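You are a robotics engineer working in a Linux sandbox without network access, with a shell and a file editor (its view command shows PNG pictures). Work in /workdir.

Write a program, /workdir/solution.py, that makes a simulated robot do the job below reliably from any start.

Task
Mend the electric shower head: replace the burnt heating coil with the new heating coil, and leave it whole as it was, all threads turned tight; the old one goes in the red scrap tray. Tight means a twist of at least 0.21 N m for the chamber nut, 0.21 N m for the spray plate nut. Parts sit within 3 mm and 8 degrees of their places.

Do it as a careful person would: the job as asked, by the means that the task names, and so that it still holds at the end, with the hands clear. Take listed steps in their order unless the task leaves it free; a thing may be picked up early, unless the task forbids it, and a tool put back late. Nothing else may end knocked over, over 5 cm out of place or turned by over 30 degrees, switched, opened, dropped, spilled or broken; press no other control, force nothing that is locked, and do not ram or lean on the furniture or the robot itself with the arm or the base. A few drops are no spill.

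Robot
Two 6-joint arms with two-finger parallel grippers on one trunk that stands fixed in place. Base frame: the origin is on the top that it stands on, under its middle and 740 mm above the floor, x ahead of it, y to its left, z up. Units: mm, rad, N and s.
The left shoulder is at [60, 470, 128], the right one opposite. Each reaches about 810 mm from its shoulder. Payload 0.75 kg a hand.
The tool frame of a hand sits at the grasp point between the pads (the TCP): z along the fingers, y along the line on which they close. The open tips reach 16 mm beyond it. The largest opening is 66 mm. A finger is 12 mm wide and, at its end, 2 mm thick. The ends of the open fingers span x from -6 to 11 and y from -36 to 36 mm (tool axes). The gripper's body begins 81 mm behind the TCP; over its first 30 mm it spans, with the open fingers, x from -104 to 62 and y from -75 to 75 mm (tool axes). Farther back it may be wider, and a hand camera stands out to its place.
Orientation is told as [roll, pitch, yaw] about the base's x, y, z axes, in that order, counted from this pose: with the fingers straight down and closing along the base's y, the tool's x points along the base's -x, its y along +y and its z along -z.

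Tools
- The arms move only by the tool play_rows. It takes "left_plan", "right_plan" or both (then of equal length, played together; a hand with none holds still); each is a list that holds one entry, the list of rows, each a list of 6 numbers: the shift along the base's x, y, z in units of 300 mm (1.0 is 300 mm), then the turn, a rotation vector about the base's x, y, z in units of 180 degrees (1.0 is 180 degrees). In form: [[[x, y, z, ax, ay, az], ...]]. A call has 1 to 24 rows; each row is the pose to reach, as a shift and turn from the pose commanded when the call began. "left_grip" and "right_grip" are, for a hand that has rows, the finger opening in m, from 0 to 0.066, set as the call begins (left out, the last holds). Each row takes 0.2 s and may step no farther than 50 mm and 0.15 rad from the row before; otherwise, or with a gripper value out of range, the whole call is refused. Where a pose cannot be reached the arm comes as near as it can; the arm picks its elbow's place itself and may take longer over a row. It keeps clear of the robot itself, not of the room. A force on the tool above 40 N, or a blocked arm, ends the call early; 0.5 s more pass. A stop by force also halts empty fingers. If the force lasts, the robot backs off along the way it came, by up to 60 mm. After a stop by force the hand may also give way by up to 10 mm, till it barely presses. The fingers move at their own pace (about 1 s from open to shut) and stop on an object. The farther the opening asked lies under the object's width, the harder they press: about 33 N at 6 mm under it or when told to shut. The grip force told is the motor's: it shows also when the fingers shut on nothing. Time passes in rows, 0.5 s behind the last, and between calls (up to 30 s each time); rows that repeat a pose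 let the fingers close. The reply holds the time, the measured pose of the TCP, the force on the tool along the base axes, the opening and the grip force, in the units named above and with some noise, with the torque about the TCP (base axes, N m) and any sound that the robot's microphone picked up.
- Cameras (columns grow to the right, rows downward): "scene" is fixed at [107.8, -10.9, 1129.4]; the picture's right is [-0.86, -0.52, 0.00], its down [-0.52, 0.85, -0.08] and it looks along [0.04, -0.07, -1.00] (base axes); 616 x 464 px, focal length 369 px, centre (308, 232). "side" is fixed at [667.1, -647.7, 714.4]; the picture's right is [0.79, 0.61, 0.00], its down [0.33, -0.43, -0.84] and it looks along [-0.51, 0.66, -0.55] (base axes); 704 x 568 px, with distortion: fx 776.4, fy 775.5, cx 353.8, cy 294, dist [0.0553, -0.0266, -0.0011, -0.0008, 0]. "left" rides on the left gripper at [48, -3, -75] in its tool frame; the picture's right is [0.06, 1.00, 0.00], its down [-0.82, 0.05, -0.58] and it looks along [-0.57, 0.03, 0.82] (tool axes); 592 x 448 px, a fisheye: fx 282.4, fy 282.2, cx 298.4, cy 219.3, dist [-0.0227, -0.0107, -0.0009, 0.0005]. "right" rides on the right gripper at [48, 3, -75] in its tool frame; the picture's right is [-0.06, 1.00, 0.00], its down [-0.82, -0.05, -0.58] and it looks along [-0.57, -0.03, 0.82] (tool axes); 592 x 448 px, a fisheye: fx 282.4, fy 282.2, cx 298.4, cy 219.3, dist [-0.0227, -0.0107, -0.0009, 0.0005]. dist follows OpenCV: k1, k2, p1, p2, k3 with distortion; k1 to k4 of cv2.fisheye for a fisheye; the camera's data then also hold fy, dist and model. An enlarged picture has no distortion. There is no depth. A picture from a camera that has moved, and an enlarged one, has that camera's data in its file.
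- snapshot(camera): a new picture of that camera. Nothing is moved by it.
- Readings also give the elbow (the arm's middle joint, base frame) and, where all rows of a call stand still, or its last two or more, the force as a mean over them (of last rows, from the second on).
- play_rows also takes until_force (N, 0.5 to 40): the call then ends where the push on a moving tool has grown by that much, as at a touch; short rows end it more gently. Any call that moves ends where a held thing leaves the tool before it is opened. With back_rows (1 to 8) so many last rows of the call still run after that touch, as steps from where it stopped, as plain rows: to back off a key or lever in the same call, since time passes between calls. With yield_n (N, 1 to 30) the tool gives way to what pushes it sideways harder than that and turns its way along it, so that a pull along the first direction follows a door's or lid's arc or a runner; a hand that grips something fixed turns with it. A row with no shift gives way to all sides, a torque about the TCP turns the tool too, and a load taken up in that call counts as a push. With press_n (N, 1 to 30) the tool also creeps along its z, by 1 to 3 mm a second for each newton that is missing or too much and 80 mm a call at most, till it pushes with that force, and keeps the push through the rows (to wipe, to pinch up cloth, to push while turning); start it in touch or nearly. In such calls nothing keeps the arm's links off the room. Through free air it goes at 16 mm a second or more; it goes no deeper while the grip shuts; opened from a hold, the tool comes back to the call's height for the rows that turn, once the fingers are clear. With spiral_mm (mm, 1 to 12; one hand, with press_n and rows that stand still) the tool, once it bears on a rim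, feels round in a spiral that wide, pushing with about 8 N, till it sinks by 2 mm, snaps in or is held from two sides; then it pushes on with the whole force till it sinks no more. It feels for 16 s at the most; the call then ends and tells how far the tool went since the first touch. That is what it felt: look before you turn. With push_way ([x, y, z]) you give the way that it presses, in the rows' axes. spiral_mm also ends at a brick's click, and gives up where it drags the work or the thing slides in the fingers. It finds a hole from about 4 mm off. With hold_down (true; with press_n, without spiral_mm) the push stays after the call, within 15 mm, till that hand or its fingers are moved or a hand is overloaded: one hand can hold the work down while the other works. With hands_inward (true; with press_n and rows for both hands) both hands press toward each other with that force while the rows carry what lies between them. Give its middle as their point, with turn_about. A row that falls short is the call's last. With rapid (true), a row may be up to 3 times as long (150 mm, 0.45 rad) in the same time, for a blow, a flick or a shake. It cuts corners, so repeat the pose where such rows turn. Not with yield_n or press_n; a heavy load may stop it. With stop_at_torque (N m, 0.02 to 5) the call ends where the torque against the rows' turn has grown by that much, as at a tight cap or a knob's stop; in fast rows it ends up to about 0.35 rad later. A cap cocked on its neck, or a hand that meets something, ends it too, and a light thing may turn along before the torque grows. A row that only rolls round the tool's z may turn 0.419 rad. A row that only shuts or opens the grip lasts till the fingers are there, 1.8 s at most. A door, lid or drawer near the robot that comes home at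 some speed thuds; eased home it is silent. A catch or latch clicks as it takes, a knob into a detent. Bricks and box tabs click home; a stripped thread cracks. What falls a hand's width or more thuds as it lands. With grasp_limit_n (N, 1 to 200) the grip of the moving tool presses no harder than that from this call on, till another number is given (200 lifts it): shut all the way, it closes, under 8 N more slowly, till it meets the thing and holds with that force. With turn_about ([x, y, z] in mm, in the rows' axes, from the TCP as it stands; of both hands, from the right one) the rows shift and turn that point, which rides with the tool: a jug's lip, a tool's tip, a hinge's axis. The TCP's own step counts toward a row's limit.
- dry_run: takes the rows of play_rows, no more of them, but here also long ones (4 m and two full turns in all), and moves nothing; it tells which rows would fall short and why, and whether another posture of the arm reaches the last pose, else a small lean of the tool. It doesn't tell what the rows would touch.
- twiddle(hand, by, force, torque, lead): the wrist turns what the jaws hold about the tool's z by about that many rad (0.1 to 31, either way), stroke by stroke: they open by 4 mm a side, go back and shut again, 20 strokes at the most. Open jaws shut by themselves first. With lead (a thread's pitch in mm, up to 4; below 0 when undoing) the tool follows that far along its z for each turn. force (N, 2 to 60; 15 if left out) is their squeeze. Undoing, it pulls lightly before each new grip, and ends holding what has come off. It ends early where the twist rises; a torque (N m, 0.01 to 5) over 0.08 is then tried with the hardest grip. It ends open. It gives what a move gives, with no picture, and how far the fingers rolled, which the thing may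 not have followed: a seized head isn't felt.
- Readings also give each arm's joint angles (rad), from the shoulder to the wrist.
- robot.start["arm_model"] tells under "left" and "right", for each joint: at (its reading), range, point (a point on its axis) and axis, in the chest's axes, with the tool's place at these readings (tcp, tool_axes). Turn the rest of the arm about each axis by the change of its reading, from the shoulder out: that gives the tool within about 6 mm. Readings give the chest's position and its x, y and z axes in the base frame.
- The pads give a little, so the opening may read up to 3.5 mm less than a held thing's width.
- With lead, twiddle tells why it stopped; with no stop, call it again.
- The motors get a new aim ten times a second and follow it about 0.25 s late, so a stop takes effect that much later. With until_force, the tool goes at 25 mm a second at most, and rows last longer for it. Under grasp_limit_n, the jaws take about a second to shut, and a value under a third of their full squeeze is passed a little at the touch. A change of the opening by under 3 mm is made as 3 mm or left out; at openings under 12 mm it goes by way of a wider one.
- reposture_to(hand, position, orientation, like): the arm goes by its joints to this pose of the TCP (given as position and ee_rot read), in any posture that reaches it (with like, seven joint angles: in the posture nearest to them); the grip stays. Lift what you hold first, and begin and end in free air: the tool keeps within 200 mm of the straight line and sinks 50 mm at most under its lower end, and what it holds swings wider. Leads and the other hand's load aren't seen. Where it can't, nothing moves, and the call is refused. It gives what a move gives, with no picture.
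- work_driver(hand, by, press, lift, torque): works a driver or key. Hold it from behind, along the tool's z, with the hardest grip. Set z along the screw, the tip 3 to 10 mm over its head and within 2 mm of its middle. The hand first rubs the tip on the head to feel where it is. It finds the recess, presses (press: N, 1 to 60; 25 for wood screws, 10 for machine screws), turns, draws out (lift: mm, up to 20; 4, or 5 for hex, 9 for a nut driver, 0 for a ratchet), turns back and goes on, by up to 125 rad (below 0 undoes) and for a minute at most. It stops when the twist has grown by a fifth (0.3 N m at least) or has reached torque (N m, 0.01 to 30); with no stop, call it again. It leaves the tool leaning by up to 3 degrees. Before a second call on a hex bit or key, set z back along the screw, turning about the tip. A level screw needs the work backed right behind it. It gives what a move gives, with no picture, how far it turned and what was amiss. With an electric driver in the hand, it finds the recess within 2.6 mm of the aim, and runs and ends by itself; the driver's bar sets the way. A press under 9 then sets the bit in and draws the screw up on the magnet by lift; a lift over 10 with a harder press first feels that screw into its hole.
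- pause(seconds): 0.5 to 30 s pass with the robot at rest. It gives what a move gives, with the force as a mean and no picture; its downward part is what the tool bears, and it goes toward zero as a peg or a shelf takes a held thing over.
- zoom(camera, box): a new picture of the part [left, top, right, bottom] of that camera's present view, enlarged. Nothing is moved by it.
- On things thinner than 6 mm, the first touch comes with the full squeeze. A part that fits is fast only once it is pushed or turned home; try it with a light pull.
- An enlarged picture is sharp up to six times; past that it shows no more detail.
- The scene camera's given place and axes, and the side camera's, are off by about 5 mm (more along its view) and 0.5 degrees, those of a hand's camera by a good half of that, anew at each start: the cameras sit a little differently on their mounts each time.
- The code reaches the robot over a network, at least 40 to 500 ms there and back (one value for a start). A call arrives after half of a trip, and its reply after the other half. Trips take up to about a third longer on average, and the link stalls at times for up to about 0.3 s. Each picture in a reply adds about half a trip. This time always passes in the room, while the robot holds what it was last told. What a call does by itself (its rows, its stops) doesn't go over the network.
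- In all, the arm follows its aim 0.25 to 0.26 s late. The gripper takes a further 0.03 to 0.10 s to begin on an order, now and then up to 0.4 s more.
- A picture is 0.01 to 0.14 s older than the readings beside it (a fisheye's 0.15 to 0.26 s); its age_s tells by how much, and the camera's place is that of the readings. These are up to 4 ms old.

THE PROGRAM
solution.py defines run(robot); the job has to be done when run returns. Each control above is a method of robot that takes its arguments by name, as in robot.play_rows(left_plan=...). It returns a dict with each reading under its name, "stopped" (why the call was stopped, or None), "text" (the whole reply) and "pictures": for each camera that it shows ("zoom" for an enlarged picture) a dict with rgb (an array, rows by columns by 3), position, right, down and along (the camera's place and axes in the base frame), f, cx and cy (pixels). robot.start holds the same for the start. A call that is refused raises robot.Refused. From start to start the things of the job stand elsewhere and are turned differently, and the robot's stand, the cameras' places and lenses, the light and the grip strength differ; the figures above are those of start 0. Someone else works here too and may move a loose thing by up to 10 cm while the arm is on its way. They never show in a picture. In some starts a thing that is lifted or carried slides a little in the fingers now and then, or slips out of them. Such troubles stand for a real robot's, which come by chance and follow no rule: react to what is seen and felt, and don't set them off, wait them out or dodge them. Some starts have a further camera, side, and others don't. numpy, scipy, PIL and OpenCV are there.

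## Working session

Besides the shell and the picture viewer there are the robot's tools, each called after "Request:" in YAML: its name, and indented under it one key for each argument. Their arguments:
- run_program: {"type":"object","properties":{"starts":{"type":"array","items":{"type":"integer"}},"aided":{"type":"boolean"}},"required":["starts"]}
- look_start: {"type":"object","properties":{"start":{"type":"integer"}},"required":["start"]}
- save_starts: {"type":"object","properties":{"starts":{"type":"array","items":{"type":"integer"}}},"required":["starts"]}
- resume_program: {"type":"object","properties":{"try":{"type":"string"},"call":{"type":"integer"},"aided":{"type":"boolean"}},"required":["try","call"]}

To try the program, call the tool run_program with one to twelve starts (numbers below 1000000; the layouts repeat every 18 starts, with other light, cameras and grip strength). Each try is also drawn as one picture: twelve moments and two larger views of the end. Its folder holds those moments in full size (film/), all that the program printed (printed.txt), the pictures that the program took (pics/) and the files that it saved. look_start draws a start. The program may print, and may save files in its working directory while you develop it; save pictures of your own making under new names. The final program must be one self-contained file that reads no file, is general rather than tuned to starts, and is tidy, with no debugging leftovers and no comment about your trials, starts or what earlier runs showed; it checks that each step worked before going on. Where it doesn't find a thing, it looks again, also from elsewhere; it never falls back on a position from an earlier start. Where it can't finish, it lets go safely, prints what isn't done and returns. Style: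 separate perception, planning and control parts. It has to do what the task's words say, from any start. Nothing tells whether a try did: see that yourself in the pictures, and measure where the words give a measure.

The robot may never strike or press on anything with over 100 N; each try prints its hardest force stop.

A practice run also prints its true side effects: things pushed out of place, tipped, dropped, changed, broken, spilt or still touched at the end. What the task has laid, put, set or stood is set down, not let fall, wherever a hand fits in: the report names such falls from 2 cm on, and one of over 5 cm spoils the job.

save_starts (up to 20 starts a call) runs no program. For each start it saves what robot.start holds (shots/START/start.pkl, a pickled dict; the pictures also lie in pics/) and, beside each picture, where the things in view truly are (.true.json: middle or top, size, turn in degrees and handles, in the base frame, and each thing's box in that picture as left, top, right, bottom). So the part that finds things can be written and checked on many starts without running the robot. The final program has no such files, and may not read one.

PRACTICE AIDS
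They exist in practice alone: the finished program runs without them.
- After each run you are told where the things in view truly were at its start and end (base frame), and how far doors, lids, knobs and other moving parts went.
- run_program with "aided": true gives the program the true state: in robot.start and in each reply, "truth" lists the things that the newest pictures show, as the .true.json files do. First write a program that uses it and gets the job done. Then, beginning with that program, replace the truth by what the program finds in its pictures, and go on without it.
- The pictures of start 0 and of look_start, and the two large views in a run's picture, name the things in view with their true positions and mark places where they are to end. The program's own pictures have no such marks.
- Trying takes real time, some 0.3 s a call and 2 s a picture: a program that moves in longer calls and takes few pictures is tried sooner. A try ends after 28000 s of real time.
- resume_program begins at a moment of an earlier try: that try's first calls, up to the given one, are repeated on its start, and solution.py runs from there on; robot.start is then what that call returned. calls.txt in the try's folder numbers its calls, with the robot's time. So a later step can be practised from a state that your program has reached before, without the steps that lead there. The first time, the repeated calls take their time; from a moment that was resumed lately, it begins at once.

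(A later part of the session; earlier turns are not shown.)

```bash
cd /workdir && cat src/20_perception.py src/30_calibration.py
```

```text
# =============================================================================
# Perception
# =============================================================================

# Hue range (degrees), least saturation, and range of brightness
COLOURS = {"red": (-20, 9, 0.45, 40, 255), "orange": (10, 62, 0.25, 70, 255), "brass": (20, 65, 0.3, 25, 255),
           "blue": (180, 240, 0.2, 30, 255), "brown": (-15, 45, 0.12, 8, 190), "black": (0, 360, 0.0, 0, 125)}
FIT_UNITS = np.array([1, 1, 1, 0.01, 0.01, 0.01])


def without_warm_cast(rgb):
    """A picture (0 to 1) whose greys are made neutral, if the light has tinged them orange."""
    greys = rgb[(rgb.min(-1) > 0.7 * rgb.max(-1)) & (rgb.max(-1) < 0.95) & (rgb.max(-1) > 0.2)]
    cast = np.median(greys[:, :1] / greys, 0) if len(greys) else np.ones(3)
    return np.minimum(rgb * np.maximum(cast, 1), 1).astype(np.float32)


def colour_mask(view, colour):
    first, last, saturation, dark, bright = COLOURS[colour]
    hsv = cv2.cvtColor(without_warm_cast(cv2.GaussianBlur(view.rgb, (3, 3), 0) / 255), cv2.COLOR_RGB2HSV)
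    return (((hsv[..., 0] - first) % 360 <= last - first) & (hsv[..., 1] >= saturation)
            & (hsv[..., 2] * 255 >= dark) & (hsv[..., 2] * 255 <= bright + 0.5)).astype(np.float32)


def log_image(view, blur):
    """The picture with equal steps for equal contrasts, blurred by so many pixels."""
    return np.log(cv2.GaussianBlur(view.rgb.astype(np.float32), (0, 0), max(blur, 0.5)) + 15)


def square(half, step):
    """A level table of points round the origin."""
    steps = np.arange(-int(half / step), int(half / step) + 1) * step
    return np.stack([*np.meshgrid(steps, steps), np.zeros((len(steps),) * 2)], -1)


def mean_over(image, patch):
    """The mean of an image over a patch that is laid on each of its cells."""
    return cv2.filter2D(image, -1, (patch / patch.sum()).astype(np.float32), borderType=cv2.BORDER_CONSTANT)


def circle_votes(view, points, step, radius):
    """For each of a table of points, how much of a circle about it runs along edges: up to 1."""
    flat = view.sample(log_image(view, 0.6 * step * view.scale_at(points.mean((0, 1)))), points)
    dy, dx = np.gradient(flat, axis=(0, 1))
    edge = ((dx + 1j * dy) ** 2).sum(-1) / ((dx ** 2 + dy ** 2).sum(-1) + 0.004)
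    around = square(radius + 2 * step, step)
    ring = np.maximum(1.2 - np.abs(radii(around) - radius) / step, 0)
    kernel = ring / ring.sum() * np.exp(-2j * np.arctan2(around[..., 1], around[..., 0]))
    return signal.fftconvolve(edge, kernel, "same").real


# --- parts with holes

def find_dark_dots(view, width):
    """Centres of dark dots, about so many pixels wide, on a light ground."""
    grey = cv2.cvtColor(view.rgb, cv2.COLOR_RGB2GRAY)
    size = int(max(7, 2 * width)) | 1
    ground = cv2.morphologyEx(grey, cv2.MORPH_CLOSE, np.ones((size, size), np.uint8))
    depth = 1 - grey / np.maximum(ground, 1.0)
    least = 0.14 if width < 5 else 0.45
    count, labels, stats, _ = cv2.connectedComponentsWithStats(((depth > least) & (ground > 45)).astype(np.uint8))
    kept = [i for i in range(1, count) if max(stats[i, 2:4]) < size and stats[i, 4] > 0.15 * width ** 2]
    if not kept:
        return np.empty((0, 2))
    weights = np.clip(depth - least + 0.1, 0, 0.5 if width < 5 else 0.2)
    return np.array(ndimage.center_of_mass(weights, ndimage.grey_dilation(labels, 3), kept))[:, ::-1]


def match_holes(view, holes, guess, reach):
    """A pattern of holes near a guessed pose: its part's pose, and the holes matched (points, pixels); or None."""
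    model, rings, level = holes.points, np.array(holes.rings), -holes.under_top
    enough = max(5, len(model) // 3)
    dots = find_dark_dots(view, holes.width * view.scale_at(guess.apply([0, 0, level])))
    dots = dots[radii(view.on_plane(view.rays(dots), guess, level)) < reach + 1.2 * rings[-1]]
    if len(dots) < enough:
        return None
    rays = view.rays(dots)

    def flat(pose):
        return view.on_plane(rays, pose, level)

    def ring_error(points, scale=1.0):
        return radii(points) / scale - rings[np.abs(radii(points)[..., None] / scale - rings).argmin(-1)]

    centres = square(reach, 1.5).reshape(-1, 3)
    crowd = cKDTree(flat(guess)).query_ball_point(centres, 1.15 * rings[-1], return_length=True)
    centres = centres[crowd >= min(crowd.max(), 1.5 * enough)]
    offsets = flat(guess)[None] - centres[:, None]
    score, scale = max((((1 / (1 + ring_error(offsets, scale) ** 2)).sum(1), scale)
                        for scale in np.arange(0.88, 1.13, 0.03)), key=lambda vote: vote[0].max())
    centre = guess.apply(centres[score.argmax()] + level * UP)
    pose = Pose(view.pose.p + (centre - view.pose.p) / scale - level * guess.axis, guess.R)
    for softness in (1.0, 0.3):
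        pose = pose.varied(least_squares(lambda x: np.r_[ring_error(flat(pose.varied(x))), 3 * x[3:]], np.zeros(6),
                                         loss="cauchy", f_scale=softness, x_scale=FIT_UNITS, max_nfev=25).x)
    tree, points = cKDTree(model), flat(pose)
    spin = min(np.radians(np.arange(-45, 45, 0.5)),
               key=lambda angle: np.minimum(tree.query(points @ turn(UP * angle))[0], 3).sum())
    pose = Pose(pose.p, pose.R @ turn(UP * spin))
    for tolerance in (1.2 + 0.15 * holes.width, 0.7):
        miss, index = tree.query(flat(pose))
        good = miss < tolerance
        if good.sum() < enough:
            return None
        points, pixels = model[index[good]], dots[good]
        pose = pose.varied(least_squares(lambda x: (view.project(pose.varied(x).apply(points)) - pixels).ravel(),
                                         np.zeros(6), loss="soft_l1", f_scale=0.3, x_scale=FIT_UNITS, max_nfev=25).x)
    return pose, points, pixels


# --- parts with round edges

def edge_points(view, image, pose, radius, z, window):
    """The rays to the strongest edges within a window on each side of a circle."""
    outward = circle(1, 0, int(np.clip(5 * radius, 24, 120)))
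    offsets = np.linspace(-window, window, 25)
    points = pose.apply(outward[:, None] * (radius + offsets)[:, None] + UP * z)
    slope = np.linalg.norm(np.gradient(view.sample(image, points), offsets, axis=1), axis=2)
    peaks = (slope[:, 1:-1] >= slope[:, 2:]) & (slope[:, 1:-1] > slope[:, :-2])
    strength = peaks * slope[:, 1:-1]
    best = (strength * np.exp(-(offsets[1:-1] / window) ** 2)).argmax(1)
    rows = np.arange(len(best))
    found = (strength[rows, best] > 0.1) & view.shows(view.project(points[:, 12]), 4)
    return view.rays(view.project(points[rows, best + 1][found])), len(best)


def fit_edges(view, edges, guess, spread):
    """Lay circles on a picture's edges; gives the pose and the share of the first circle that was found."""
    image, change = log_image(view, 0.2 * view.scale_at(guess.p)), np.zeros(5)
    for window in (2.0, 1.2, 0.7):
        found = [edge_points(view, image, guess.varied(change), radius, z, window) for radius, z in edges]

        def misses(x):
            return [radii(view.on_plane(rays, guess.varied(x), z)) - radius
                    for (rays, _), (radius, z) in zip(found, edges)]

        def cost(x):
            miss = np.concatenate(misses(x)) / (0.25 * window)
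            return np.r_[np.sign(miss) * np.sqrt(np.log1p(miss ** 2)), x / spread]

        change = least_squares(cost, change, x_scale=FIT_UNITS[:5], max_nfev=15).x
    return guess.varied(change), float((np.abs(misses(change)[0]) < 0.3 + 0.004 * edges[0][0]).sum() / found[0][1])


def match_edges(view, part, guess, reach, rise, tilt):
    """A part's round top near a guessed pose, or None."""
    radius = part.edges[0][0]
    step = max(0.035 * radius, 0.7 / view.scale_at(guess.p))
    grid, face = square(reach + radius + 4 * step, step), radii(square(radius, step))
    paint = colour_mask(view, part.colour) if part.colour else np.ones(view.size[::-1], np.float32)
    candidates = []
    for lift in np.linspace(-rise, rise, 2 * int(rise / 4) + 1) * (rise >= 4):
        points = guess.apply(grid + UP * lift)
        votes = circle_votes(view, points, step, radius) * (radii(grid) <= reach)
        votes *= mean_over(view.sample(paint, points), (face > 0.5 * radius) & (face < 0.9 * radius))
        candidates.append((votes.max(), Pose(points.reshape(-1, 3)[votes.argmax()], guess.R)))
    votes, pose = max(candidates, key=lambda candidate: candidate[0])
    if votes < 0.15:
        return None
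    pose, share = fit_edges(view, part.edges, pose, np.array([3, 3, 3, tilt, tilt]))
    return pose if share > 0.45 else None


def find_part(view, part, guess, reach, rise=0.0, tilt=0.005):
    """A part's pose, sought so far beside and above or below a guess, and about so much tilted from it; or None."""
    if not view.shows(view.project(guess.p), -reach * view.scale_at(guess.p)):
        return None
    if part.holes is None:
        pose = match_edges(view, part, guess, reach, rise, tilt)
    else:
        pose = (match_holes(view, part.holes, guess, reach) or [None])[0]
    if pose is None or abs(np.dot(pose.p - guess.p, guess.axis)) > rise + 8:
        return None
    return pose if angle_between(pose.axis, guess.axis) < 0.3 else None


def find_tip(view, guess):
    """The tip of the upright stud within a few mm of a guess at its height, or None."""
    step, grid, level = 0.1, square(11, 0.1), Pose(guess)
    near = square(5, step)
    outline = view.on_plane(view.rays(view.project(STUD_END + guess)), level)[:, :2]
    inside = np.zeros(near.shape[:2], np.uint8)
    cv2.fillConvexPoly(inside, cv2.convexHull(np.round(outline / step + len(near) // 2).astype(np.int32)), 1)
    outside = ndimage.distance_transform_edt(inside == 0) * step
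    brass = view.sample(colour_mask(view, "brass"), grid + guess)
    score = (mean_over(brass, inside * (radii(near) < 4))
             - mean_over(brass, (outside > 0) & (outside < 1.2) & (radii(near) < 4))) * (radii(grid) < 5)
    return guess + grid.reshape(-1, 3)[score.argmax()] if score.max() > 0.7 else None


# --- wide views

def peaks(score, points, apart, least):
    """The points at a score's local maxima, best first."""
    rows, columns = np.nonzero((score == ndimage.maximum_filter(score, apart)) & (score > least))
    order = np.argsort(-score[rows, columns])
    return list(points[rows[order], columns[order]])


def find_heads(view, middle, half):
    """Places where a white disc bears a black nut, likeliest first."""
    step = 3.0
    grid, around = square(half, step) + middle, radii(square(50, step))
    light = log_image(view, 0.5).min(-1)
    face = view.sample(light, grid + UP * (PLATE.top - PLATE.holes.under_top))
    nut = view.sample(light, grid + UP * PLATE_NUT.top)
    band = (around > 30) & (around < 47)
    white = mean_over(face, band)
    mottle = np.sqrt(np.maximum(mean_over(face ** 2, band) - white ** 2, 0))
    contrast = np.minimum(white - mean_over(nut, (around > 3) & (around < 12)), 1.0) - 2 * mottle
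    rim = circle_votes(view, grid + UP * (PLATE.top - PLATE.holes.under_top), step, 53)
    return [at_height(p, 0) for p in peaks(np.minimum(contrast, 2 * rim), grid, 15, 0.2)[:3]]


def find_pipe(views, stud):
    """The bearing of the pipe from the stud, or None."""
    bearings = np.radians(np.arange(360.0))
    along = np.stack([np.cos(bearings), np.sin(bearings), 0 * bearings], -1)[:, None]
    across, lengths = np.cross(UP, along), np.linspace(72, PIPE_END - 4, 12)[:, None]
    score = 0
    for view in views:
        light = log_image(view, 0.5).min(-1)

        def strip(offset):
            return view.sample(light, at_height(stud, PIPE_HEIGHT) + lengths * along + offset * across)

        middle = np.min([strip(offset) for offset in (-7, 0, 7)], 0)
        flanks = [strip(side * (PIPE_RADIUS + 5)) for side in (-1, 1)]
        score = score + np.clip(middle - np.max(flanks, 0), 0, 0.4).mean(1) * (np.min(flanks, (0, 2)) > 3.5)
    score = ndimage.gaussian_filter1d(score, 2.0, mode="wrap") / len(views)
    return wrap(bearings[score.argmax()]) if score.max() > 0.08 else None


def find_patches(view, colour, z, middle, half, step=2.0):
    """Patches of a colour as they would lie at height z: their smallest rectangles, and the area in that colour."""
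    grid = square(half, step) + at_height(middle, z)
    mask = (view.sample(colour_mask(view, colour), grid) > 0.5).astype(np.uint8)
    count, labels = cv2.connectedComponents(cv2.morphologyEx(mask, cv2.MORPH_CLOSE, np.ones((5, 5), np.uint8)))
    patches = []
    for label in range(1, count):
        points = grid[(labels == label) & (mask > 0)][:, :2].astype(np.float32)
        if len(points) * step ** 2 > 200:
            centre, sides, angle = cv2.minAreaRect(points)
            patches.append((at_height(centre, z), np.array(sides), np.radians(angle), len(points) * step ** 2))
    return patches


def find_tray(view, middle, half):
    """The tray's middle, with x along its longer side; or None."""
    for centre, sides, angle, area in find_patches(view, "red", TRAY_HEIGHT, middle, half):
        if 85 < sides.min() < 125 and 110 < sides.max() < 160 and area > 0.6 * sides.prod():
            return Pose(at_height(centre, 0), turn(UP * (angle + np.pi / 2 * sides.argmax())))
    return None


def find_places(view, part, middle, half):
    """Middles of the patches that have a part's colour and size, nearest first."""
    places = [centre for centre, sides, _, area in find_patches(view, part.colour, part.height / 2, middle, half)
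              if 1.3 * part.radius < sides.min() and sides.max() < 2.4 * part.radius + part.height
              and area > 0.3 * sides.prod()]
    return sorted(places, key=lambda place: radii(place - middle))


def fit_coil(views, middle):
    """The new coil's pose, standing or not, from its outline in views from two sides; or None."""
    directions = circle(1, 0, 24)[:, :2].T
    outlines = []
    for view in views:
        size = int(3 * view.scale_at(middle)) | 1
        mask = cv2.morphologyEx(colour_mask(view, "orange").astype(np.uint8), cv2.MORPH_OPEN, np.ones((3, 3)))
        count, labels, stats, centres = cv2.connectedComponentsWithStats(cv2.dilate(mask, np.ones((size, size))))
        near = np.linalg.norm(centres - view.project(middle), axis=1) < 32 * view.scale_at(middle)
        pixels = np.argwhere((near & (stats[:, 4] > 8 * size ** 2))[labels] & (mask > 0))[:, ::-1]
        if len(pixels) == 0:
            return None
        outlines.append((pixels @ directions).max(0))

    def misfit(x, start):
        points = start.varied(x).apply(COIL_FLANGES + UP * NEW_COIL.height / 2)
        return np.concatenate([((view.project(points) @ directions).max(0) - outline) / view.scale_at(middle)
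                               for view, outline in zip(views, outlines)])

    fits = []
    for axis in (UP, *circle(1, 0, 4), -UP + [0.1, 0, 0]):
        start = Pose(middle, turn_onto(UP, axis))
        fit = least_squares(misfit, np.zeros(6), args=(start,), loss="soft_l1", f_scale=0.5, x_scale=FIT_UNITS,
                            max_nfev=30)
        fits.append((float(np.abs(fit.fun).mean()), start.varied(fit.x)))
    miss, pose = min(fits, key=lambda fit: fit[0])
    return Pose(pose.p + pose.axis * NEW_COIL.height / 2, turn_onto(UP, pose.axis)) if miss < 0.8 else None


def bare_table(view, points, step):
    """Which of a table of points are seen to lie on the wide, plain grey table top."""
    image = log_image(view, 0.8)
    flat = view.sample(image, points)
    grey = flat.mean(-1)
    lines = np.abs(cv2.Laplacian(image.mean(-1), -1, ksize=3))
    plain = ((np.hypot(*np.gradient(grey, step)) < 0.02) & (view.sample(cv2.dilate(lines, None), points) < 0.15)
             & (np.ptp(flat, axis=-1) < 0.3) & (grey > 4.0) & view.shows(view.project(points)))
    labels, count = ndimage.label(ndimage.binary_opening(plain, iterations=2))
    areas = np.bincount(labels.ravel()) * step ** 2
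    areas[0] = 0
    shades = np.array(ndimage.median(grey, labels, np.arange(count + 1)))
    return ((areas > 20000) & (np.abs(shades - shades[areas.argmax()]) < 0.2))[labels]


class Calibration:
    """How an arm truly stands: joint offsets, shift of its foot, and its camera's seat on the hand."""

    SPREAD = np.r_[0.03, 0.008, 0.008, 0.05, 0.05, 0.04, [2.5] * 3, [0.006] * 3, [3.0] * 3]

    def __init__(self, kinematics, mount):
        self.kinematics, self.told_mount = kinematics, mount
        self.errors = np.zeros(15)

    @property
    def mount(self):
        return Pose(self.told_mount.p + self.errors[12:], turn(self.errors[9:12]) @ self.told_mount.R)

    def tool(self, q):
        """The tool's true pose at these readings."""
        return self.kinematics.forward(q + self.errors[:6]).shifted(self.errors[6:9])

    def joints(self, tool, seed):
        """The readings at which the tool truly has this pose, or None."""
        q = self.kinematics.inverse(tool.shifted(-self.errors[6:9]), seed + self.errors[:6])
        return None if q is None else q - self.errors[:6]

    def fit(self, sightings, plate, doubt):
        """Fit the errors to sightings (readings, view, holes, pixels) of the level spray plate, whose place is known
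        to within some doubt. Gives the plate's pose and the worst view's misfit in mm."""

        def plate_at(x):
            return upright(plate.p[:2] + x[15:17], PLATE.top, plate.yaw + x[17])

        def misfits(x):
            self.errors = x[:15]
            for q, view, points, pixels in sightings:
                local = ((self.tool(q) * self.mount).inverse() * plate_at(x)).apply(points)
                yield (view.project_local(local) - pixels).ravel() * norm(local.mean(0)) / view.focal[0]

        spread = np.r_[self.SPREAD, doubt, doubt, 0.3]
        best = least_squares(lambda x: np.concatenate([0.5 * x / spread, *misfits(x)]),
                             np.r_[self.errors, 0, 0, 0], x_scale=spread, max_nfev=20).x
        return plate_at(best), max(float(np.sqrt(np.mean(miss ** 2))) for miss in misfits(best))
```

```bash
cd /workdir && cat dev/mock.py dev/dev.py; ls dev tools exp runs
```

```text
"""mock.py start [fault ...]: a crude kinematic stand-in for the robot, with perception from the true state."""
import sys, os, glob, json, pickle, numpy as np
S = int(sys.argv[1]); FAULTS = sys.argv[2:]
os.makedirs(f'/tmp/mock/{S}', exist_ok=True); os.chdir(f'/tmp/mock/{S}')
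for f in glob.glob('state_*'): os.remove(f)
for _f in sorted(glob.glob('/workdir/src/*.py')): exec(compile(open(_f).read(), _f, 'exec'))
rng = np.random.default_rng(S)
START = pickle.load(open(f'/workdir/shots/{S}/start.pkl', 'rb')); TR = {}
for f in glob.glob(f'/workdir/shots/{S}/pics/*.true.json'):
    d = json.load(open(f))
    for t in (d if isinstance(d, list) else d.get('things', d.get('truth', []))): TR[t['name']] = t
t = TR['shower head body']; b = np.radians(t['yaw'] + 90)
class W:
    head = upright(np.array(t['centre']) - 23 * heading(b), 0, b); home = head
    on = {p: p.top for p in (*COVERS, OLD_COIL)}  # top heights on the stud
    off = {}; held = {}; fast = True; tight = {}
    tray = upright(TR['red scrap tray']['centre'], 0, np.radians(TR['red scrap tray']['yaw'] + 90 * (TR['red scrap tray']['size'][1] > TR['red scrap tray']['size'][0])))
t = TR['new heating coil']; ax = turn(heading(np.radians(t['yaw'])) * np.radians(t['tilt'])) @ UP
W.off[NEW_COIL] = Pose(np.array(t['centre']) + 20 * ax, turn_onto(UP, ax))
def pose_of(part):
    if part is BODY: return W.head * upright([0, 0], 52)
    if part in W.on: return W.head * upright([0, 0], W.on[part])
    if part in W.off: return W.off[part]
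    for a in R.arms.values():
        if a.part is part: return a.pose * a.rel
def box(x, y, z, n=(3, 3, 3)): return np.stack(np.meshgrid(*[np.linspace(*r, k) for r, k in zip((x, y, z), n)]), -1).reshape(-1, 3)
HAND = np.vstack([box((-30, 30), (-75, 75), (-111, -81), (3, 9, 2)), box((-112, -61), (-25, 25), (-135, -96)), box((36, 60), (-14, 14), (-87, -63)), box((-40, 40), (-35, 35), (-200, -111), (3, 3, 4))])
class MArm:
    def __init__(s, side):
        s.side = side; s.k = Kinematics(START['arm_model'][side], np.array(START['chest position'])); s.q = s.k.zero.copy(); s.aim = s.q - Arm.SLACK.mean(0)
        s.width = s.order = 66.0; s.part = None; s.grips = None; s.twist = 0; s.mount = s.k.home.inverse() * View(START['pictures'][side]).pose; s.pose = s.k.forward(s.q); s.pulls = 0
    def points(s):
        _, P, _ = s.k.chain(s.q)
        return s.pose.apply(HAND), np.vstack([np.linspace(P[1], P[2], 8), np.linspace(P[2], P[4], 8)])
class Refused(Exception): pass
GAPS = {}
def note(what, gap):
    if gap < GAPS.get(what, (1e9,))[0]: GAPS[what] = (round(float(gap)), REC.n, REC.task)
def cyl(points, c, r, top): return np.maximum(radii(points - c) - r, points[:, 2] - top).min()
def clearances(a):
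    hand, links = a.points(); oh, ol = R.arms['left' if a.side == 'right' else 'right'].points()
    tips = a.pose.apply(box((-6, 6), (-a.width / 2 - 3, a.width / 2 + 3), (-60, 14), (2, 2, 4)))
    if REC.n % 1: return
    note('hand-pole', cyl(hand, np.zeros(3), 22, 1200)); note('hand-table', hand[:, 2].min()); note('tips-table', tips[:, 2].min())
    note('hand-hand', cKDTree(oh).query(np.vstack([hand, tips]))[0].min()); note('hand-links', cKDTree(ol).query(hand)[0].min() - 35)
    note('hand-head', min(cyl(hand, W.head.p, 60, W.on.get(PLATE, W.on.get(BOWL, 52))), cyl(hand, W.head.p, 15, 130)))
    for p, x in W.off.items():
        note('hand-parked', cyl(hand, x.p, p.radius, x.p[2]))
        if radii(a.pose.p - x.p) > 30: note('tips-parked', cyl(tips, x.p, p.radius, x.p[2]))
        if isinstance(a.part, Part): note('load-parked', max(radii(pose_of(a.part).p - x.p) - p.radius - a.part.radius, pose_of(a.part).p[2] - a.part.height - x.p[2]))
        if a.grips == 'head': note('head-parked', radii(W.head.p - x.p) - 60 - p.radius); note('pipe-parked', radii(W.head.apply([106, 0, 0]) - x.p) - 13 - p.radius)
    if a.grips == 'head':
        for l in (0, 80, 106): note('carried-pole', radii(W.head.apply([l, 0, 0])) - (60 if l == 0 else 13) - 35)
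    if radii(a.pose.p - W.head.p) > 75 and a.grips != 'pipe': note('tips-head', cyl(tips, W.head.p, 60, W.on.get(PLATE, W.on.get(BOWL, 52))))
    note('q5', abs(a.q[4]) if a.pose.p[2] < 100 else 9); note('q6 margin*100', 100 * (3.05 - abs(a.q[5])))
class Robot:
    Refused = Refused; start = START
    def __init__(s): s.arms = {x: MArm(x) for x in ('left', 'right')}; s.t = 0; s.n = 0
    def reply(s, **k):
        r = dict(stopped=None, text='', time_s=s.t, pictures={}); s.t += 0.8; s.n += 1
        for x, a in s.arms.items():
            M = a.pose.R @ FINGERS_DOWN
            r.update({x + '_position': a.pose.p.round(1).tolist(), x + '_ee_rot': np.round([np.arctan2(M[2, 1], M[2, 2]), -np.arcsin(M[2, 0]), np.arctan2(M[1, 0], M[0, 0])], 3).tolist(), x + '_force': [0, 0, 0],
                      x + '_joint angles': np.insert(a.q * a.k.signs, 2, 0).round(3).tolist(), x + '_width': a.width, x + '_ft_torque': (a.twist * a.pose.axis).tolist()})
        return {**r, **k}
    def release(s, a):
        if a.grips == 'head': W.head = upright(W.head.p, 0, W.head.yaw)
        if a.part:
            p, x = a.part, pose_of(a.part); a.part = None
            if radii(x.p - W.head.p) < 5 and x.p[2] - p.mouth < STUD_TIP: W.on[p] = p.top + p.thread + (p is NEW_COIL); say('  (mock) on the stud', p.name, 'falls %.0f' % (x.p[2] - W.on[p]))
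            else:
                ax = UP if x.tilt < 0.6 else unit(at_height(x.axis, 0)); mid = x.apply([0, 0, -p.height / 2]); floor = 4 * (radii(mid - W.tray.p) < 50)
                z = floor + (p.height / 2 if ax is UP else p.radius); W.off[p] = Pose(at_height(mid, z) + ax * p.height / 2, turn_onto(UP, ax)); say('  (mock) on the table', p.name, 'falls %.0f tilt %.0f' % (mid[2] - z, np.degrees(x.tilt)))
        a.grips = None
    def close(s, a):
        if a.grips or a.part: return
        p, a.width = a.pose.p, 0.0
        if norm(p - W.head.apply([96, 0, 36])) < 10: a.grips, a.width = 'pipe', 24
        elif radii(p - W.head.p) < 10 and a.pose.axis[2] > -0.5 and abs(p[2] - 117) < 8: a.grips, a.width = 'stud', 5
        elif radii(p - W.head.p) < 8 and W.on.get(PLATE_NUT, 0) and not any(o.grips == 'pipe' for o in s.arms.values()): a.grips, a.width, a.rel = 'head', 27, a.pose.inverse() * W.head
        else:
            for part in sorted([*W.on, *W.off], key=lambda part: -pose_of(part).p[2]):
                x = pose_of(part); local = x.inverse().apply(p)
                if radii(local) < 7 and -25 < local[2] < 14:
                    a.width = part.width - 1
                    if part in W.on and (part.thread and W.on[part] <= part.top + part.thread or part in (OLD_COIL, NEW_COIL) and W.fast): a.grips = part; a.z0 = a.k.forward(a.aim).p[2]
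                    else: s.pick(a, part)
                    break
    def pick(s, a, part):
        a.rel = a.pose.inverse() * pose_of(part); a.part, a.grips = part, None; W.on.pop(part, None); W.off.pop(part, None)
    def go(s, a, aim, opts):
        before, q0 = a.pose, a.q; a.aim = aim; a.q = np.clip(a.q, aim + Arm.SLACK[0], aim + Arm.SLACK[1]); a.pose = a.k.forward(a.q); a.twist = 0.05 * np.sign(a.q[5] - q0[5]) if abs(a.q[5] - q0[5]) > 0.003 else a.twist; out = {}
        if a.grips == 'head': W.head = a.pose * a.rel
        if isinstance(a.grips, Part) and a.grips.thread:
            n = a.grips; z = W.on[n] + (a.q[5] - q0[5]) / 2 / np.pi; W.on[n] = min(max(z, n.top), n.top + n.thread)
            if z < n.top - 0.001:
                W.tight[n] = min(W.tight.get(n, 0) + 0.05, 0.5); a.twist = -0.05 - W.tight[n]
                if 'stop_at_torque' in opts: out['stopped'] = 'the torque grew'
            if a.pose.p[2] > n.top + n.thread + n.hold + 6 and W.on[n] >= n.top + n.thread - 0.01: s.pick(a, n); a.rel = a.pose.inverse() * upright(W.head.p, a.pose.p[2] - n.hold)
        if a.grips is OLD_COIL and a.k.forward(aim).p[2] > a.z0 + 12: W.fast = False; out['heard'] = 'pop'
        if abs(a.width - 19) < 1 and NEW_COIL in W.on and not W.fast and a.k.forward(aim).p[2] < 65: W.fast = True; W.on[NEW_COIL] = 65; out['heard'] = 'snap'
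        clearances(a)
        return out
    def play_rows(s, **k):
        out = {}
        for x, a in s.arms.items():
            if x + '_plan' not in k: continue
            rows = k[x + '_plan'][0]; origin = last = a.k.forward(a.aim)
            assert 1 <= len(rows) <= 24; json.dumps(k)
            if x + '_grip' in k:
                a.order = k[x + '_grip'] * 1000
                if a.order < 1: s.close(a)
                else: s.release(a); a.width = a.order
            for i, r in enumerate(rows):
                P = Pose(origin.p + 300 * np.array(r[:3]), turn(np.pi * np.array(r[3:])) @ origin.R); v = turn_vector(P.R @ last.R.T)
                assert norm(P.p - last.p) <= 50 and (norm(v) <= 0.15 or norm(v) <= 0.419 and angle_between(P.axis, last.axis) < 1e-3 and norm(P.p - last.p) < 1), ('row too long', norm(P.p - last.p), norm(v))
                q = a.k.inverse(P, a.aim); last = P
                if not a.k.allows(q, -0.0): say('  (mock) OUT OF REACH', P.p, q); out['text'] = 'out of reach'; break
                if np.abs(q - a.aim).max() > 0.45: say('  (mock) JOINT JUMP', q - a.aim)
                out.update(s.go(a, q, k)); s.t += 0.2
                for f in FAULTS:
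                    kind, _, n = f.partition('@')
                    if int(n) <= s.n and i == len(rows) // 2:
                        if kind == 'stop': out['stopped'] = 'force'
                        elif kind == 'slip' and a.part: s.release(a); a.width = 0; out['stopped'] = 'the held thing has left'
                        elif kind == 'move' and W.off:
                            p = list(W.off)[rng.integers(len(W.off))]; W.off[p] = W.off[p].shifted(80 * heading(rng.uniform(-3, 3)))
                        elif kind == 'head': W.head = W.head.shifted(70 * heading(rng.uniform(-1, 1)))
                        else: continue
                        FAULTS.remove(f); say('  (mock) FAULT', f)
                if out.get('stopped'): a.aim = a.q; break
        return s.reply(**out)
    def reposture_to(s, hand, position, orientation, like):
        a = s.arms[hand]; r, p, y = orientation
        s.go(a, a.k.inverse(Pose(position, turn([0, 0, y]) @ turn([0, p, 0]) @ turn([r, 0, 0]) @ FINGERS_DOWN), a.k.angles(like)), {}); s.t += 1
        return s.reply()
    def picture(s, camera):
        p = dict(START['pictures'][camera])
        if camera != 'scene': c = s.arms[camera].pose * s.arms[camera].mount; p.update(position=c.p, right=c.R[:, 0], down=c.R[:, 1], along=c.R[:, 2])
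        return p
    def snapshot(s, camera): return dict(stopped=None, text='', pictures={camera: s.picture(camera)})
    def zoom(s, camera, box):
        assert 0 <= box[0] < box[2] <= 592 and 0 <= box[1] < box[3] <= 448, box
        p = s.picture(camera); p['model'] = 'fisheye'; k = min(6, 512 / max(box[2] - box[0], box[3] - box[1]))
        p.update(f=p['f'] * k, fy=p['fy'] * k, cx=(p['cx'] - box[0]) * k, cy=(p['cy'] - box[1]) * k, rgb=np.zeros((int((box[3] - box[1]) * k), int((box[2] - box[0]) * k), 3), np.uint8))
        return dict(stopped=None, text='', pictures={'zoom': p})
_vi = View.__init__
def _init(s, picture): _vi(s, picture); s.true = s.pose
View.__init__ = _init
def believed(view, x): return view.pose * view.true.inverse() * x
def sees(view, p): return bool(view.shows(view.project(believed(view, Pose(p)).p)))
def covered(part): return part in W.on and any(W.on.get(p) for p in {CHAMBER_NUT: [BOWL], CHAMBER: [BOWL], BOWL: [PLATE]}.get(part, [CHAMBER] * (part in (OLD_COIL, NEW_COIL)))) or part is BODY and BOWL in W.on
def find_part(view, part, guess, reach, rise=0.0, tilt=0.005):
    x = pose_of(part)
    if covered(part) or not sees(view, x.p): return None
    x = believed(view, x)
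    if radii(view.levelled(x.p, guess.p[2]) - guess.p) > reach + 1 or abs(x.p[2] - guess.p[2]) > rise + 8 or x.tilt > 0.3: return None
    return x.shifted(rng.normal(0, 0.2, 3))
def match_holes(view, holes, guess, reach):
    x = find_part(view, PLATE, guess, reach)
    if x: x = pose_of(PLATE); return x, holes.points, view.project(believed(view, x).apply(holes.points))
def find_tip(view, guess): return view.levelled(believed(view, upright(W.head.p, STUD_TIP)).p, STUD_TIP) if PLATE_NUT not in W.on else None
def find_heads(view, *a): return [W.head.p + rng.normal(0, 4, 3) * [1, 1, 0]] * sees(view, W.head.p)
def find_pipe(views, stud): return W.head.yaw if sees(views[0], W.head.apply([100, 0, 30])) else None
def find_tray(view, *a): return W.tray if all(sees(view, p) for p in W.tray.apply(circle(70, 25, 8))) else None
def find_places(view, part, *a): return [at_height(W.off[part].apply([0, 0, -20]), 20)] if part in W.off and sees(view, W.off[part].p) else []
def fit_coil(views, middle): return W.off[NEW_COIL] if NEW_COIL in W.off and radii(W.off[NEW_COIL].apply([0, 0, -20]) - middle) < 30 else None
_bare = bare_table
def bare_table(view, points, step):
    if view.pose.p[2] > 900:
        return _bare(view, points, step) & (radii(points - W.head.p) > 70)
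    return (np.abs(points[..., 0] - 115) < 175) & (np.abs(points[..., 1]) < 390) & (radii(points - W.head.p) > 70) & (radii(points - W.tray.p) > 85) & (radii(points - np.array(TR['spare coil board']['centre'])) > 75) & view.shows(view.project(points))
exec(compile(open('/workdir/dev/dev.py').read(), '/workdir/dev/dev.py', 'exec'))
exec(os.environ.get('SET', ''))
R = Robot(); run(R)
print(S, 'calls', REC.n, 't %.0f' % R.t, 'home miss %.0f' % radii(W.head.p - W.home.p), 'on', len(W.on), 'off', [p.name for p in W.off], 'tight', list(W.tight.values()))
print('   ', {k: v[:2] for k, v in GAPS.items() if v[0] < 15 and k not in ('q5',)})


# ---- development logging
import pickle as _pk, traceback as _tb, io as _io, base64 as _b64, zlib as _zl, functools as _ft, time as _time
np.set_printoptions(suppress=True, precision=1, linewidth=250)
STATE_B64 = None
FIRST, LAST, EXTRA = 0, 99, None
VIEWS = {}; STACK = []
NAMES = {BODY: 'shower head body', OLD_COIL: 'burnt heating coil', NEW_COIL: 'new heating coil', CHAMBER: 'heating chamber',
         CHAMBER_NUT: 'chamber nut', BOWL: 'spreader bowl', PLATE: 'spray plate', PLATE_NUT: 'spray plate nut'}
def _s(x):
    if isinstance(x, Pose): return '<%.1f %.1f %.1f y%.0f t%.1f>' % (*x.p, np.degrees(x.yaw), np.degrees(min(x.tilt, np.pi - x.tilt) if abs(x.axis[2]) > 0.9 else x.tilt))
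    if isinstance(x, Part): return x.name
    if isinstance(x, Arm): return x.side[0].upper()
    if isinstance(x, View): return 'view'
    if isinstance(x, (float, np.floating)): return '%.3g' % x if abs(x) < 10 else '%.1f' % x
    if isinstance(x, np.ndarray): return '[' + ' '.join('%.1f' % v for v in x.ravel()[:8]) + ']'
    if isinstance(x, list) and len(x) > 4: return '..'
    if isinstance(x, (list, tuple)): return '(' + ','.join(map(_s, x[:4])) + ')'
    if isinstance(x, (Repair, Lookout, Bench)): return ''
    return str(x)[:40]
def _t(part):
    t = REC.truth.get(NAMES.get(part, part))
    if not t: return ''
    c = np.array(t['centre'], float)
    if part is BODY: c = c - 23 * heading(np.radians(t['yaw'] + 90))
    return '{%s %.0f %.0f %s y%.0f t%s%s}' % (t['name'].split()[-1] if part not in (OLD_COIL, NEW_COIL) else t['name'].split()[0], c[0], c[1], '-'.join('%.0f' % z for z in t['foot_top_z']),
        wrap(t['yaw'] + 90 * (part is BODY), 360), t['tilt'], '' if t['n'] == REC.n else ' old%d' % (REC.n - t['n']))
def _arm(a): return '%s@%s w%.0f' % (a.side[0].upper(), _s(a.pose), a.width)
def _trace(owner, name, after=None, enter=False):
    f = getattr(owner, name) if owner else globals()[name]
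    @_ft.wraps(f)
    def g(*a, **k):
        head = name + '(' + ' '.join(filter(None, [*map(_s, a), *('%s=%s' % (x, _s(y)) for x, y in k.items())])) + ')'
        if enter: say('>' + head)
        STACK.append(name); t0 = _time.process_time()
        try: r = f(*a, **k)
        except Trouble as e:
            STACK.pop(); say('!' + name, e); raise
        STACK.pop(); dt = _time.process_time() - t0
        if after is not False: say(name if enter else head, '' if r is None else '= ' + _s(r), after(*a) if after else '', 'cpu%.0f' % dt if dt > 2 and not owner else '')
        return r
    if owner: setattr(owner, name, g)
    else: globals()[name] = g
_trace(None, 'find_part', lambda v, p, *a: _t(p))
for _n in ('find_tip', 'find_pipe', 'find_heads'): _trace(None, _n, lambda *a: _t(BODY))
for _n in ('find_places', 'fit_coil'): _trace(None, _n, lambda *a: _t(NEW_COIL))
_trace(None, 'find_tray', lambda *a: _t('red scrap tray'))
_trace(Bench, 'free_spot')
_trace(Arm, 'reach', lambda a, g, *r: 'miss %s' % _s(a.pose.p - g.p))
_trace(Arm, 'clasp', lambda a, *r: _arm(a) + ' ' + _t(BODY))
_trace(Arm, 'bear_down', lambda a, *r: _arm(a) + ' f' + _s(np.array(REC.last[a.side + '_force'])) + ' ' + a.heard[-8:] + _t(BODY))
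_trace(Arm, 'reach_from_side', lambda a, *r: 'q' + _s(a.q))
_trace(Arm, 'restate_aim', lambda a: _arm(a))
_trace(Arm, 'let_go', lambda a: _arm(a))
_trace(Lookout, 'calibrate', lambda s, a, *r: _s(s.head) + ' q%s foot%s cam%s' % (_s(a.calibration.errors[:6] * 1000), _s(a.calibration.errors[6:9]), _s(a.calibration.errors[12:])) + _t(BODY))
_trace(Repair, 'carry_head', lambda s, *r: _s(s.seen.head) + _t(BODY), True)
_trace(Repair, 'comes_free', lambda s, a: _arm(a) + _t(BODY))
_trace(Repair, 'set_down', lambda s, a, *r: _arm(a), True)
_trace(Repair, 'thread_on', lambda s, a: _arm(a), True)
_trace(Repair, 'wind_back', lambda s, *r: _arm(s.worker) + _t(BODY) + ''.join(_t(p) for p in (PLATE_NUT, CHAMBER_NUT) if REC.truth.get(NAMES[p], {}).get('n') == REC.n))
_trace(Repair, 'turns_tight', lambda s, nut, *r: ' '.join('%.0f' % (100 * t) for t in TWISTS[-34:]) + _t(nut) + _t(BODY))
_trace(Repair, 'unload', None, True)
_fit = Calibration.fit
def _logged_fit(self, sightings, *a):
    r = _fit(self, sightings, *a); say('fit', len(sightings), len(sightings[-1][2]), _s(r)); return r
Calibration.fit = _logged_fit
_nudge = Arm.nudge
def _logged_nudge(self, goal, point=np.zeros(3), *a, **k):
    before = self.pose.apply(point); _nudge(self, goal, point, *a, **k)
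    if k.get('touching'): say('peck from', _s(before), 'to', _s(self.pose.apply(point)), 'goal', _s(goal.apply(point)), _t(self.load), _t(BODY))
Arm.nudge = _logged_nudge
TWISTS = []
_roll = Arm.roll
def _logged_roll(self, to, *a, **k):
    r = _roll(self, to, *a, **k)
    if STACK[-1:] == ['turns_tight']: TWISTS.append(-self.twist)
    elif 'stop_at_torque' in k or k.get('grip') == 0: TWISTS.clear(); say('stroke', r, _arm(self), 'q6 %.2f tw %.2f' % (self.q[5], self.twist), _t(BODY))
    return r
Arm.roll = _logged_roll
_look = Arm.look
def _logged_look(self, box=None):
    v = _look(self, box)
    VIEWS[REC.n] = dict(tag=REC.task + ' / ' + ' '.join(STACK), side=self.side, zoom=box is not None, pose=(v.pose.p, v.pose.R), tool=(self.pose.p, self.pose.R), opening=self.width,
                        truth={k: t for k, t in REC.truth.items() if t['n'] == REC.n})
    return v
Arm.look = _logged_look
class _Rec:
    def __init__(s, robot):
        s._r = robot; s.start = s.last = robot.start; s.Refused = robot.Refused; s.log = []; s.n = 0; s.f = open('trace.txt', 'w'); s.truth = {}; s.t = robot.start.get('time_s', 0); s.task = ''
        s._truth(robot.start)
    def _truth(s, r):
        for t in r.get('truth') or []: s.truth[t['name']] = dict(t, n=s.n)
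    def say(s, *a):
        print(f'[{s.n} {s.t:.0f}s]', *[x for x in a if not (isinstance(x, str) and x == '')], file=s.f, flush=True)
    def __getattr__(s, name):
        if name.startswith('__'): raise AttributeError(name)
        def f(**kw):
            try:
                r = getattr(s._r, name)(**kw)
            except s.Refused as e:
                s.say('  <%s> REFUSED' % name, str(e)[:300]); raise
            s.n += 1; s._truth(r); s.t = r.get('time_s', s.t)
            if 'left_force' in r: s.last = r
            pics = {k: {a: b for a, b in p.items() if a != 'rgb'} for k, p in r.get('pictures', {}).items()}
            s.log.append((s.n, name, kw, {**{k: v for k, v in r.items() if k != 'pictures'}, 'pictures': pics}))
            x = [l for l in r['text'].split('\n') if l and not l.startswith(('left_', 'right_', 'chest', 'time_s', 'left joints', 'right joints', 'taken', 'stops so far', 'stopped')) and 'it has an f' not in l]
            if x or r['stopped']: s.say('  <%s>' % name, (r['stopped'] or '').split('; the commanded')[0], str(x)[:200] if x else '', '/'.join(STACK))
            return r
        return f
    def dump(s):
        _pk.dump(VIEWS, open('views.pkl', 'wb'))
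        _pk.dump(dict(log=s.log, start={k: v for k, v in s.start.items() if k != 'pictures'}), open('log.pkl', 'wb'))
class _P(_pk.Pickler):
    def persistent_id(s, o):
        if o is REC: return 'REC'
        if isinstance(o, type) and globals().get(o.__name__) is o and o.__module__ == Pose.__module__: return 'cls:' + o.__name__
        if isinstance(o, Part): return 'cls:' + next(k for k in ('BODY', 'OLD_COIL', 'NEW_COIL', 'CHAMBER', 'CHAMBER_NUT', 'BOWL', 'PLATE', 'PLATE_NUT') if globals()[k] is o)
        if isinstance(o, np.ndarray) and o.size > 150000: return 'none'
        if isinstance(o, np.ndarray) and o.shape == Bench().points.shape: return 'grid'
class _U(_pk.Unpickler):
    def persistent_load(s, i):
        return REC if i == 'REC' else None if i == 'none' else Bench().points if i == 'grid' else globals()[i[4:]]
def stash(label, obj):
    with open(f'state_{REC.n:04d}_{label}.pkl', 'wb') as f: _P(f).dump((REC.n, REC.truth, obj))
def restore():
    REC.n, truth, obj = _U(_io.BytesIO(_zl.decompress(_b64.b64decode(STATE_B64)))).load()
    REC.truth = {**truth, **REC.truth}
    return obj
def run(robot):
    global say, REC
    REC = _Rec(robot); say = REC.say
    try:
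        repair = restore() if STATE_B64 else Repair(REC)
        def logged(index, task, step):
            def f():
                REC.task = task; say('=====', index, task); del STACK[:]
                try: step()
                except Trouble as e: say('##### TROUBLE', e); raise
                stash('step%d' % (index + 1), repair)
            return task, f
        steps = [logged(i, *s) for i, s in enumerate(repair.steps())][FIRST:LAST]
        repair.carry_out(steps + ([logged(98, 'extra', lambda: EXTRA(repair))] if EXTRA else []))
        say('end cpu %.0f' % _time.process_time())
    except Exception:
        say(_tb.format_exc()[-1500:]); print(_tb.format_exc().strip().split('\n')[-1])
    finally:
        REC.dump()
dev:
dev.py
mock.py

exp:
base.py
common.py
dev.py
e1.py
e10.py
e11.py
e12.py
e13.py
e14.py
e2.py
e20.py
e3.py
e4.py
e5.py
e6.py
e7.py
e8.py
e9.py
flow.py

runs:
002_start2
003_start2
004_start2
004_start5
004_start9
005_start10
005_start12
005_start16
005_start2
005_start5
005_start9
006_start2
007_start2
008_start2
009_start2
010_start2
011_start2
012_start2
013_start2
014_start2
015_start0
015_start1
015_start10
015_start3
015_start4
015_start5
015_start6
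015_start7
015_start8
015_start9
016_start2
017_start2
018_start0
018_start2
018_start3
019_start3
020_start3
021_start0
021_start2
021_start3
022_start0
022_start2
023_start0
023_start2
023_start3
023_start4
023_start8
024_start0
024_start1
024_start3
024_start5
026_start0
026_start1
026_start13
026_start14
026_start17
026_start2
026_start3
026_start34
026_start4
026_start6
026_start8
026_start9
027_start2

tools:
aimat.py
calls.py
cam.py
data.py
ed.py
kin.py
lib.py
mont.py
plate.py
prof.py
shots.py
t_bench.py
t_cand.py
t_coil.py
t_parts.py
t_reg.py
t_sat.py
t_wide.py
tr.sh
```

```bash
cd /workdir && cat exp/e20.py && cut -c1-420 runs/027_start2/printed.txt | head -40; ls runs/027_start2; cat tools/ed.py tools/tr.sh
```

```text
def run(robot):
    global REC, say
    REC = _Rec(robot); say = REC.say
    arm = Arm(robot, 'right'); out = []
    def dry(*poses):
        o = arm.kinematics.forward(arm.aim)
        rows = [np.r_[(p.p - o.p) / 300, turn_vector(p.R @ o.R.T) / np.pi].tolist() for p in poses]
        t = _time.time(); r = robot.dry_run(right_plan=[rows]); out.append(({k: v for k, v in r.items() if k != 'pictures'}, [(p.p, p.R) for p in poses]))
        return r
    for rr in (130, 148, 165, 185):
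        p = arm.shoulder + rr * heading(1.75)
        for roll in (0, 0.8, -0.8, 1.57, -1.57, 2.4):
            r = dry(arm.over(p, 200), arm.over(p, 200, roll), *[arm.over(p, z, roll) for z in (120, 100, 80, 60, 40, 20)])
            say('base', rr, roll, r['text'][:260].replace('\n', ' | '))
    say({k: v for k, v in r.items() if k != 'pictures'})
    for roll in (0, 0.8, 1.57):
        for z in (47, 168):
            q = lambda d: heading(bearing(arm.shoulder)) * d
            r = dry(arm.over(q(220), 200), arm.over(q(220), z, roll), *[arm.over(q(d), z, roll) for d in range(170, 60, -10)])
            say('pole', roll, z, r['text'][:300].replace('\n', ' | '))
    _pk.dump(out, open('dry.pkl', 'wb'))
calls.txt
dry.pkl
film
film.png
pics
printed.txt
solution.py
trace.txt
def sub(f,a,b,n=1):
    f={'G':'10_geometry','T':'15_parts','P':'20_perception','C':'30_calibration','N':'40_planning','A':'50_arm','L':'60_lookout','R':'70_repair'}.get(f,f)
    f=f if '/' in f else f'/workdir/src/{f}.py'
    s=open(f).read(); assert s.count(a)>=1,(f,a)
    if n==1: assert s.count(a)==1,(f,a,s.count(a))
    open(f,'w').write(s.replace(a,b))
#!/bin/bash
# tr.sh run from to [width] [grep pattern]
f=/workdir/runs/$1/trace.txt; [ -f $f ] || f=$1/trace.txt
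awk -v a=$2 -v b=$3 '{n=substr($1,2)+0; if(n>=a&&n<=b)print}' $f | grep -E "${5:-.}" | sed -E 's/ +/ /g; s/^\[([0-9]+) [0-9]+s\]/\1/; s/([0-9])\.0([]>,) ])/\1\2/g' | cut -c1-${4:-230}
```

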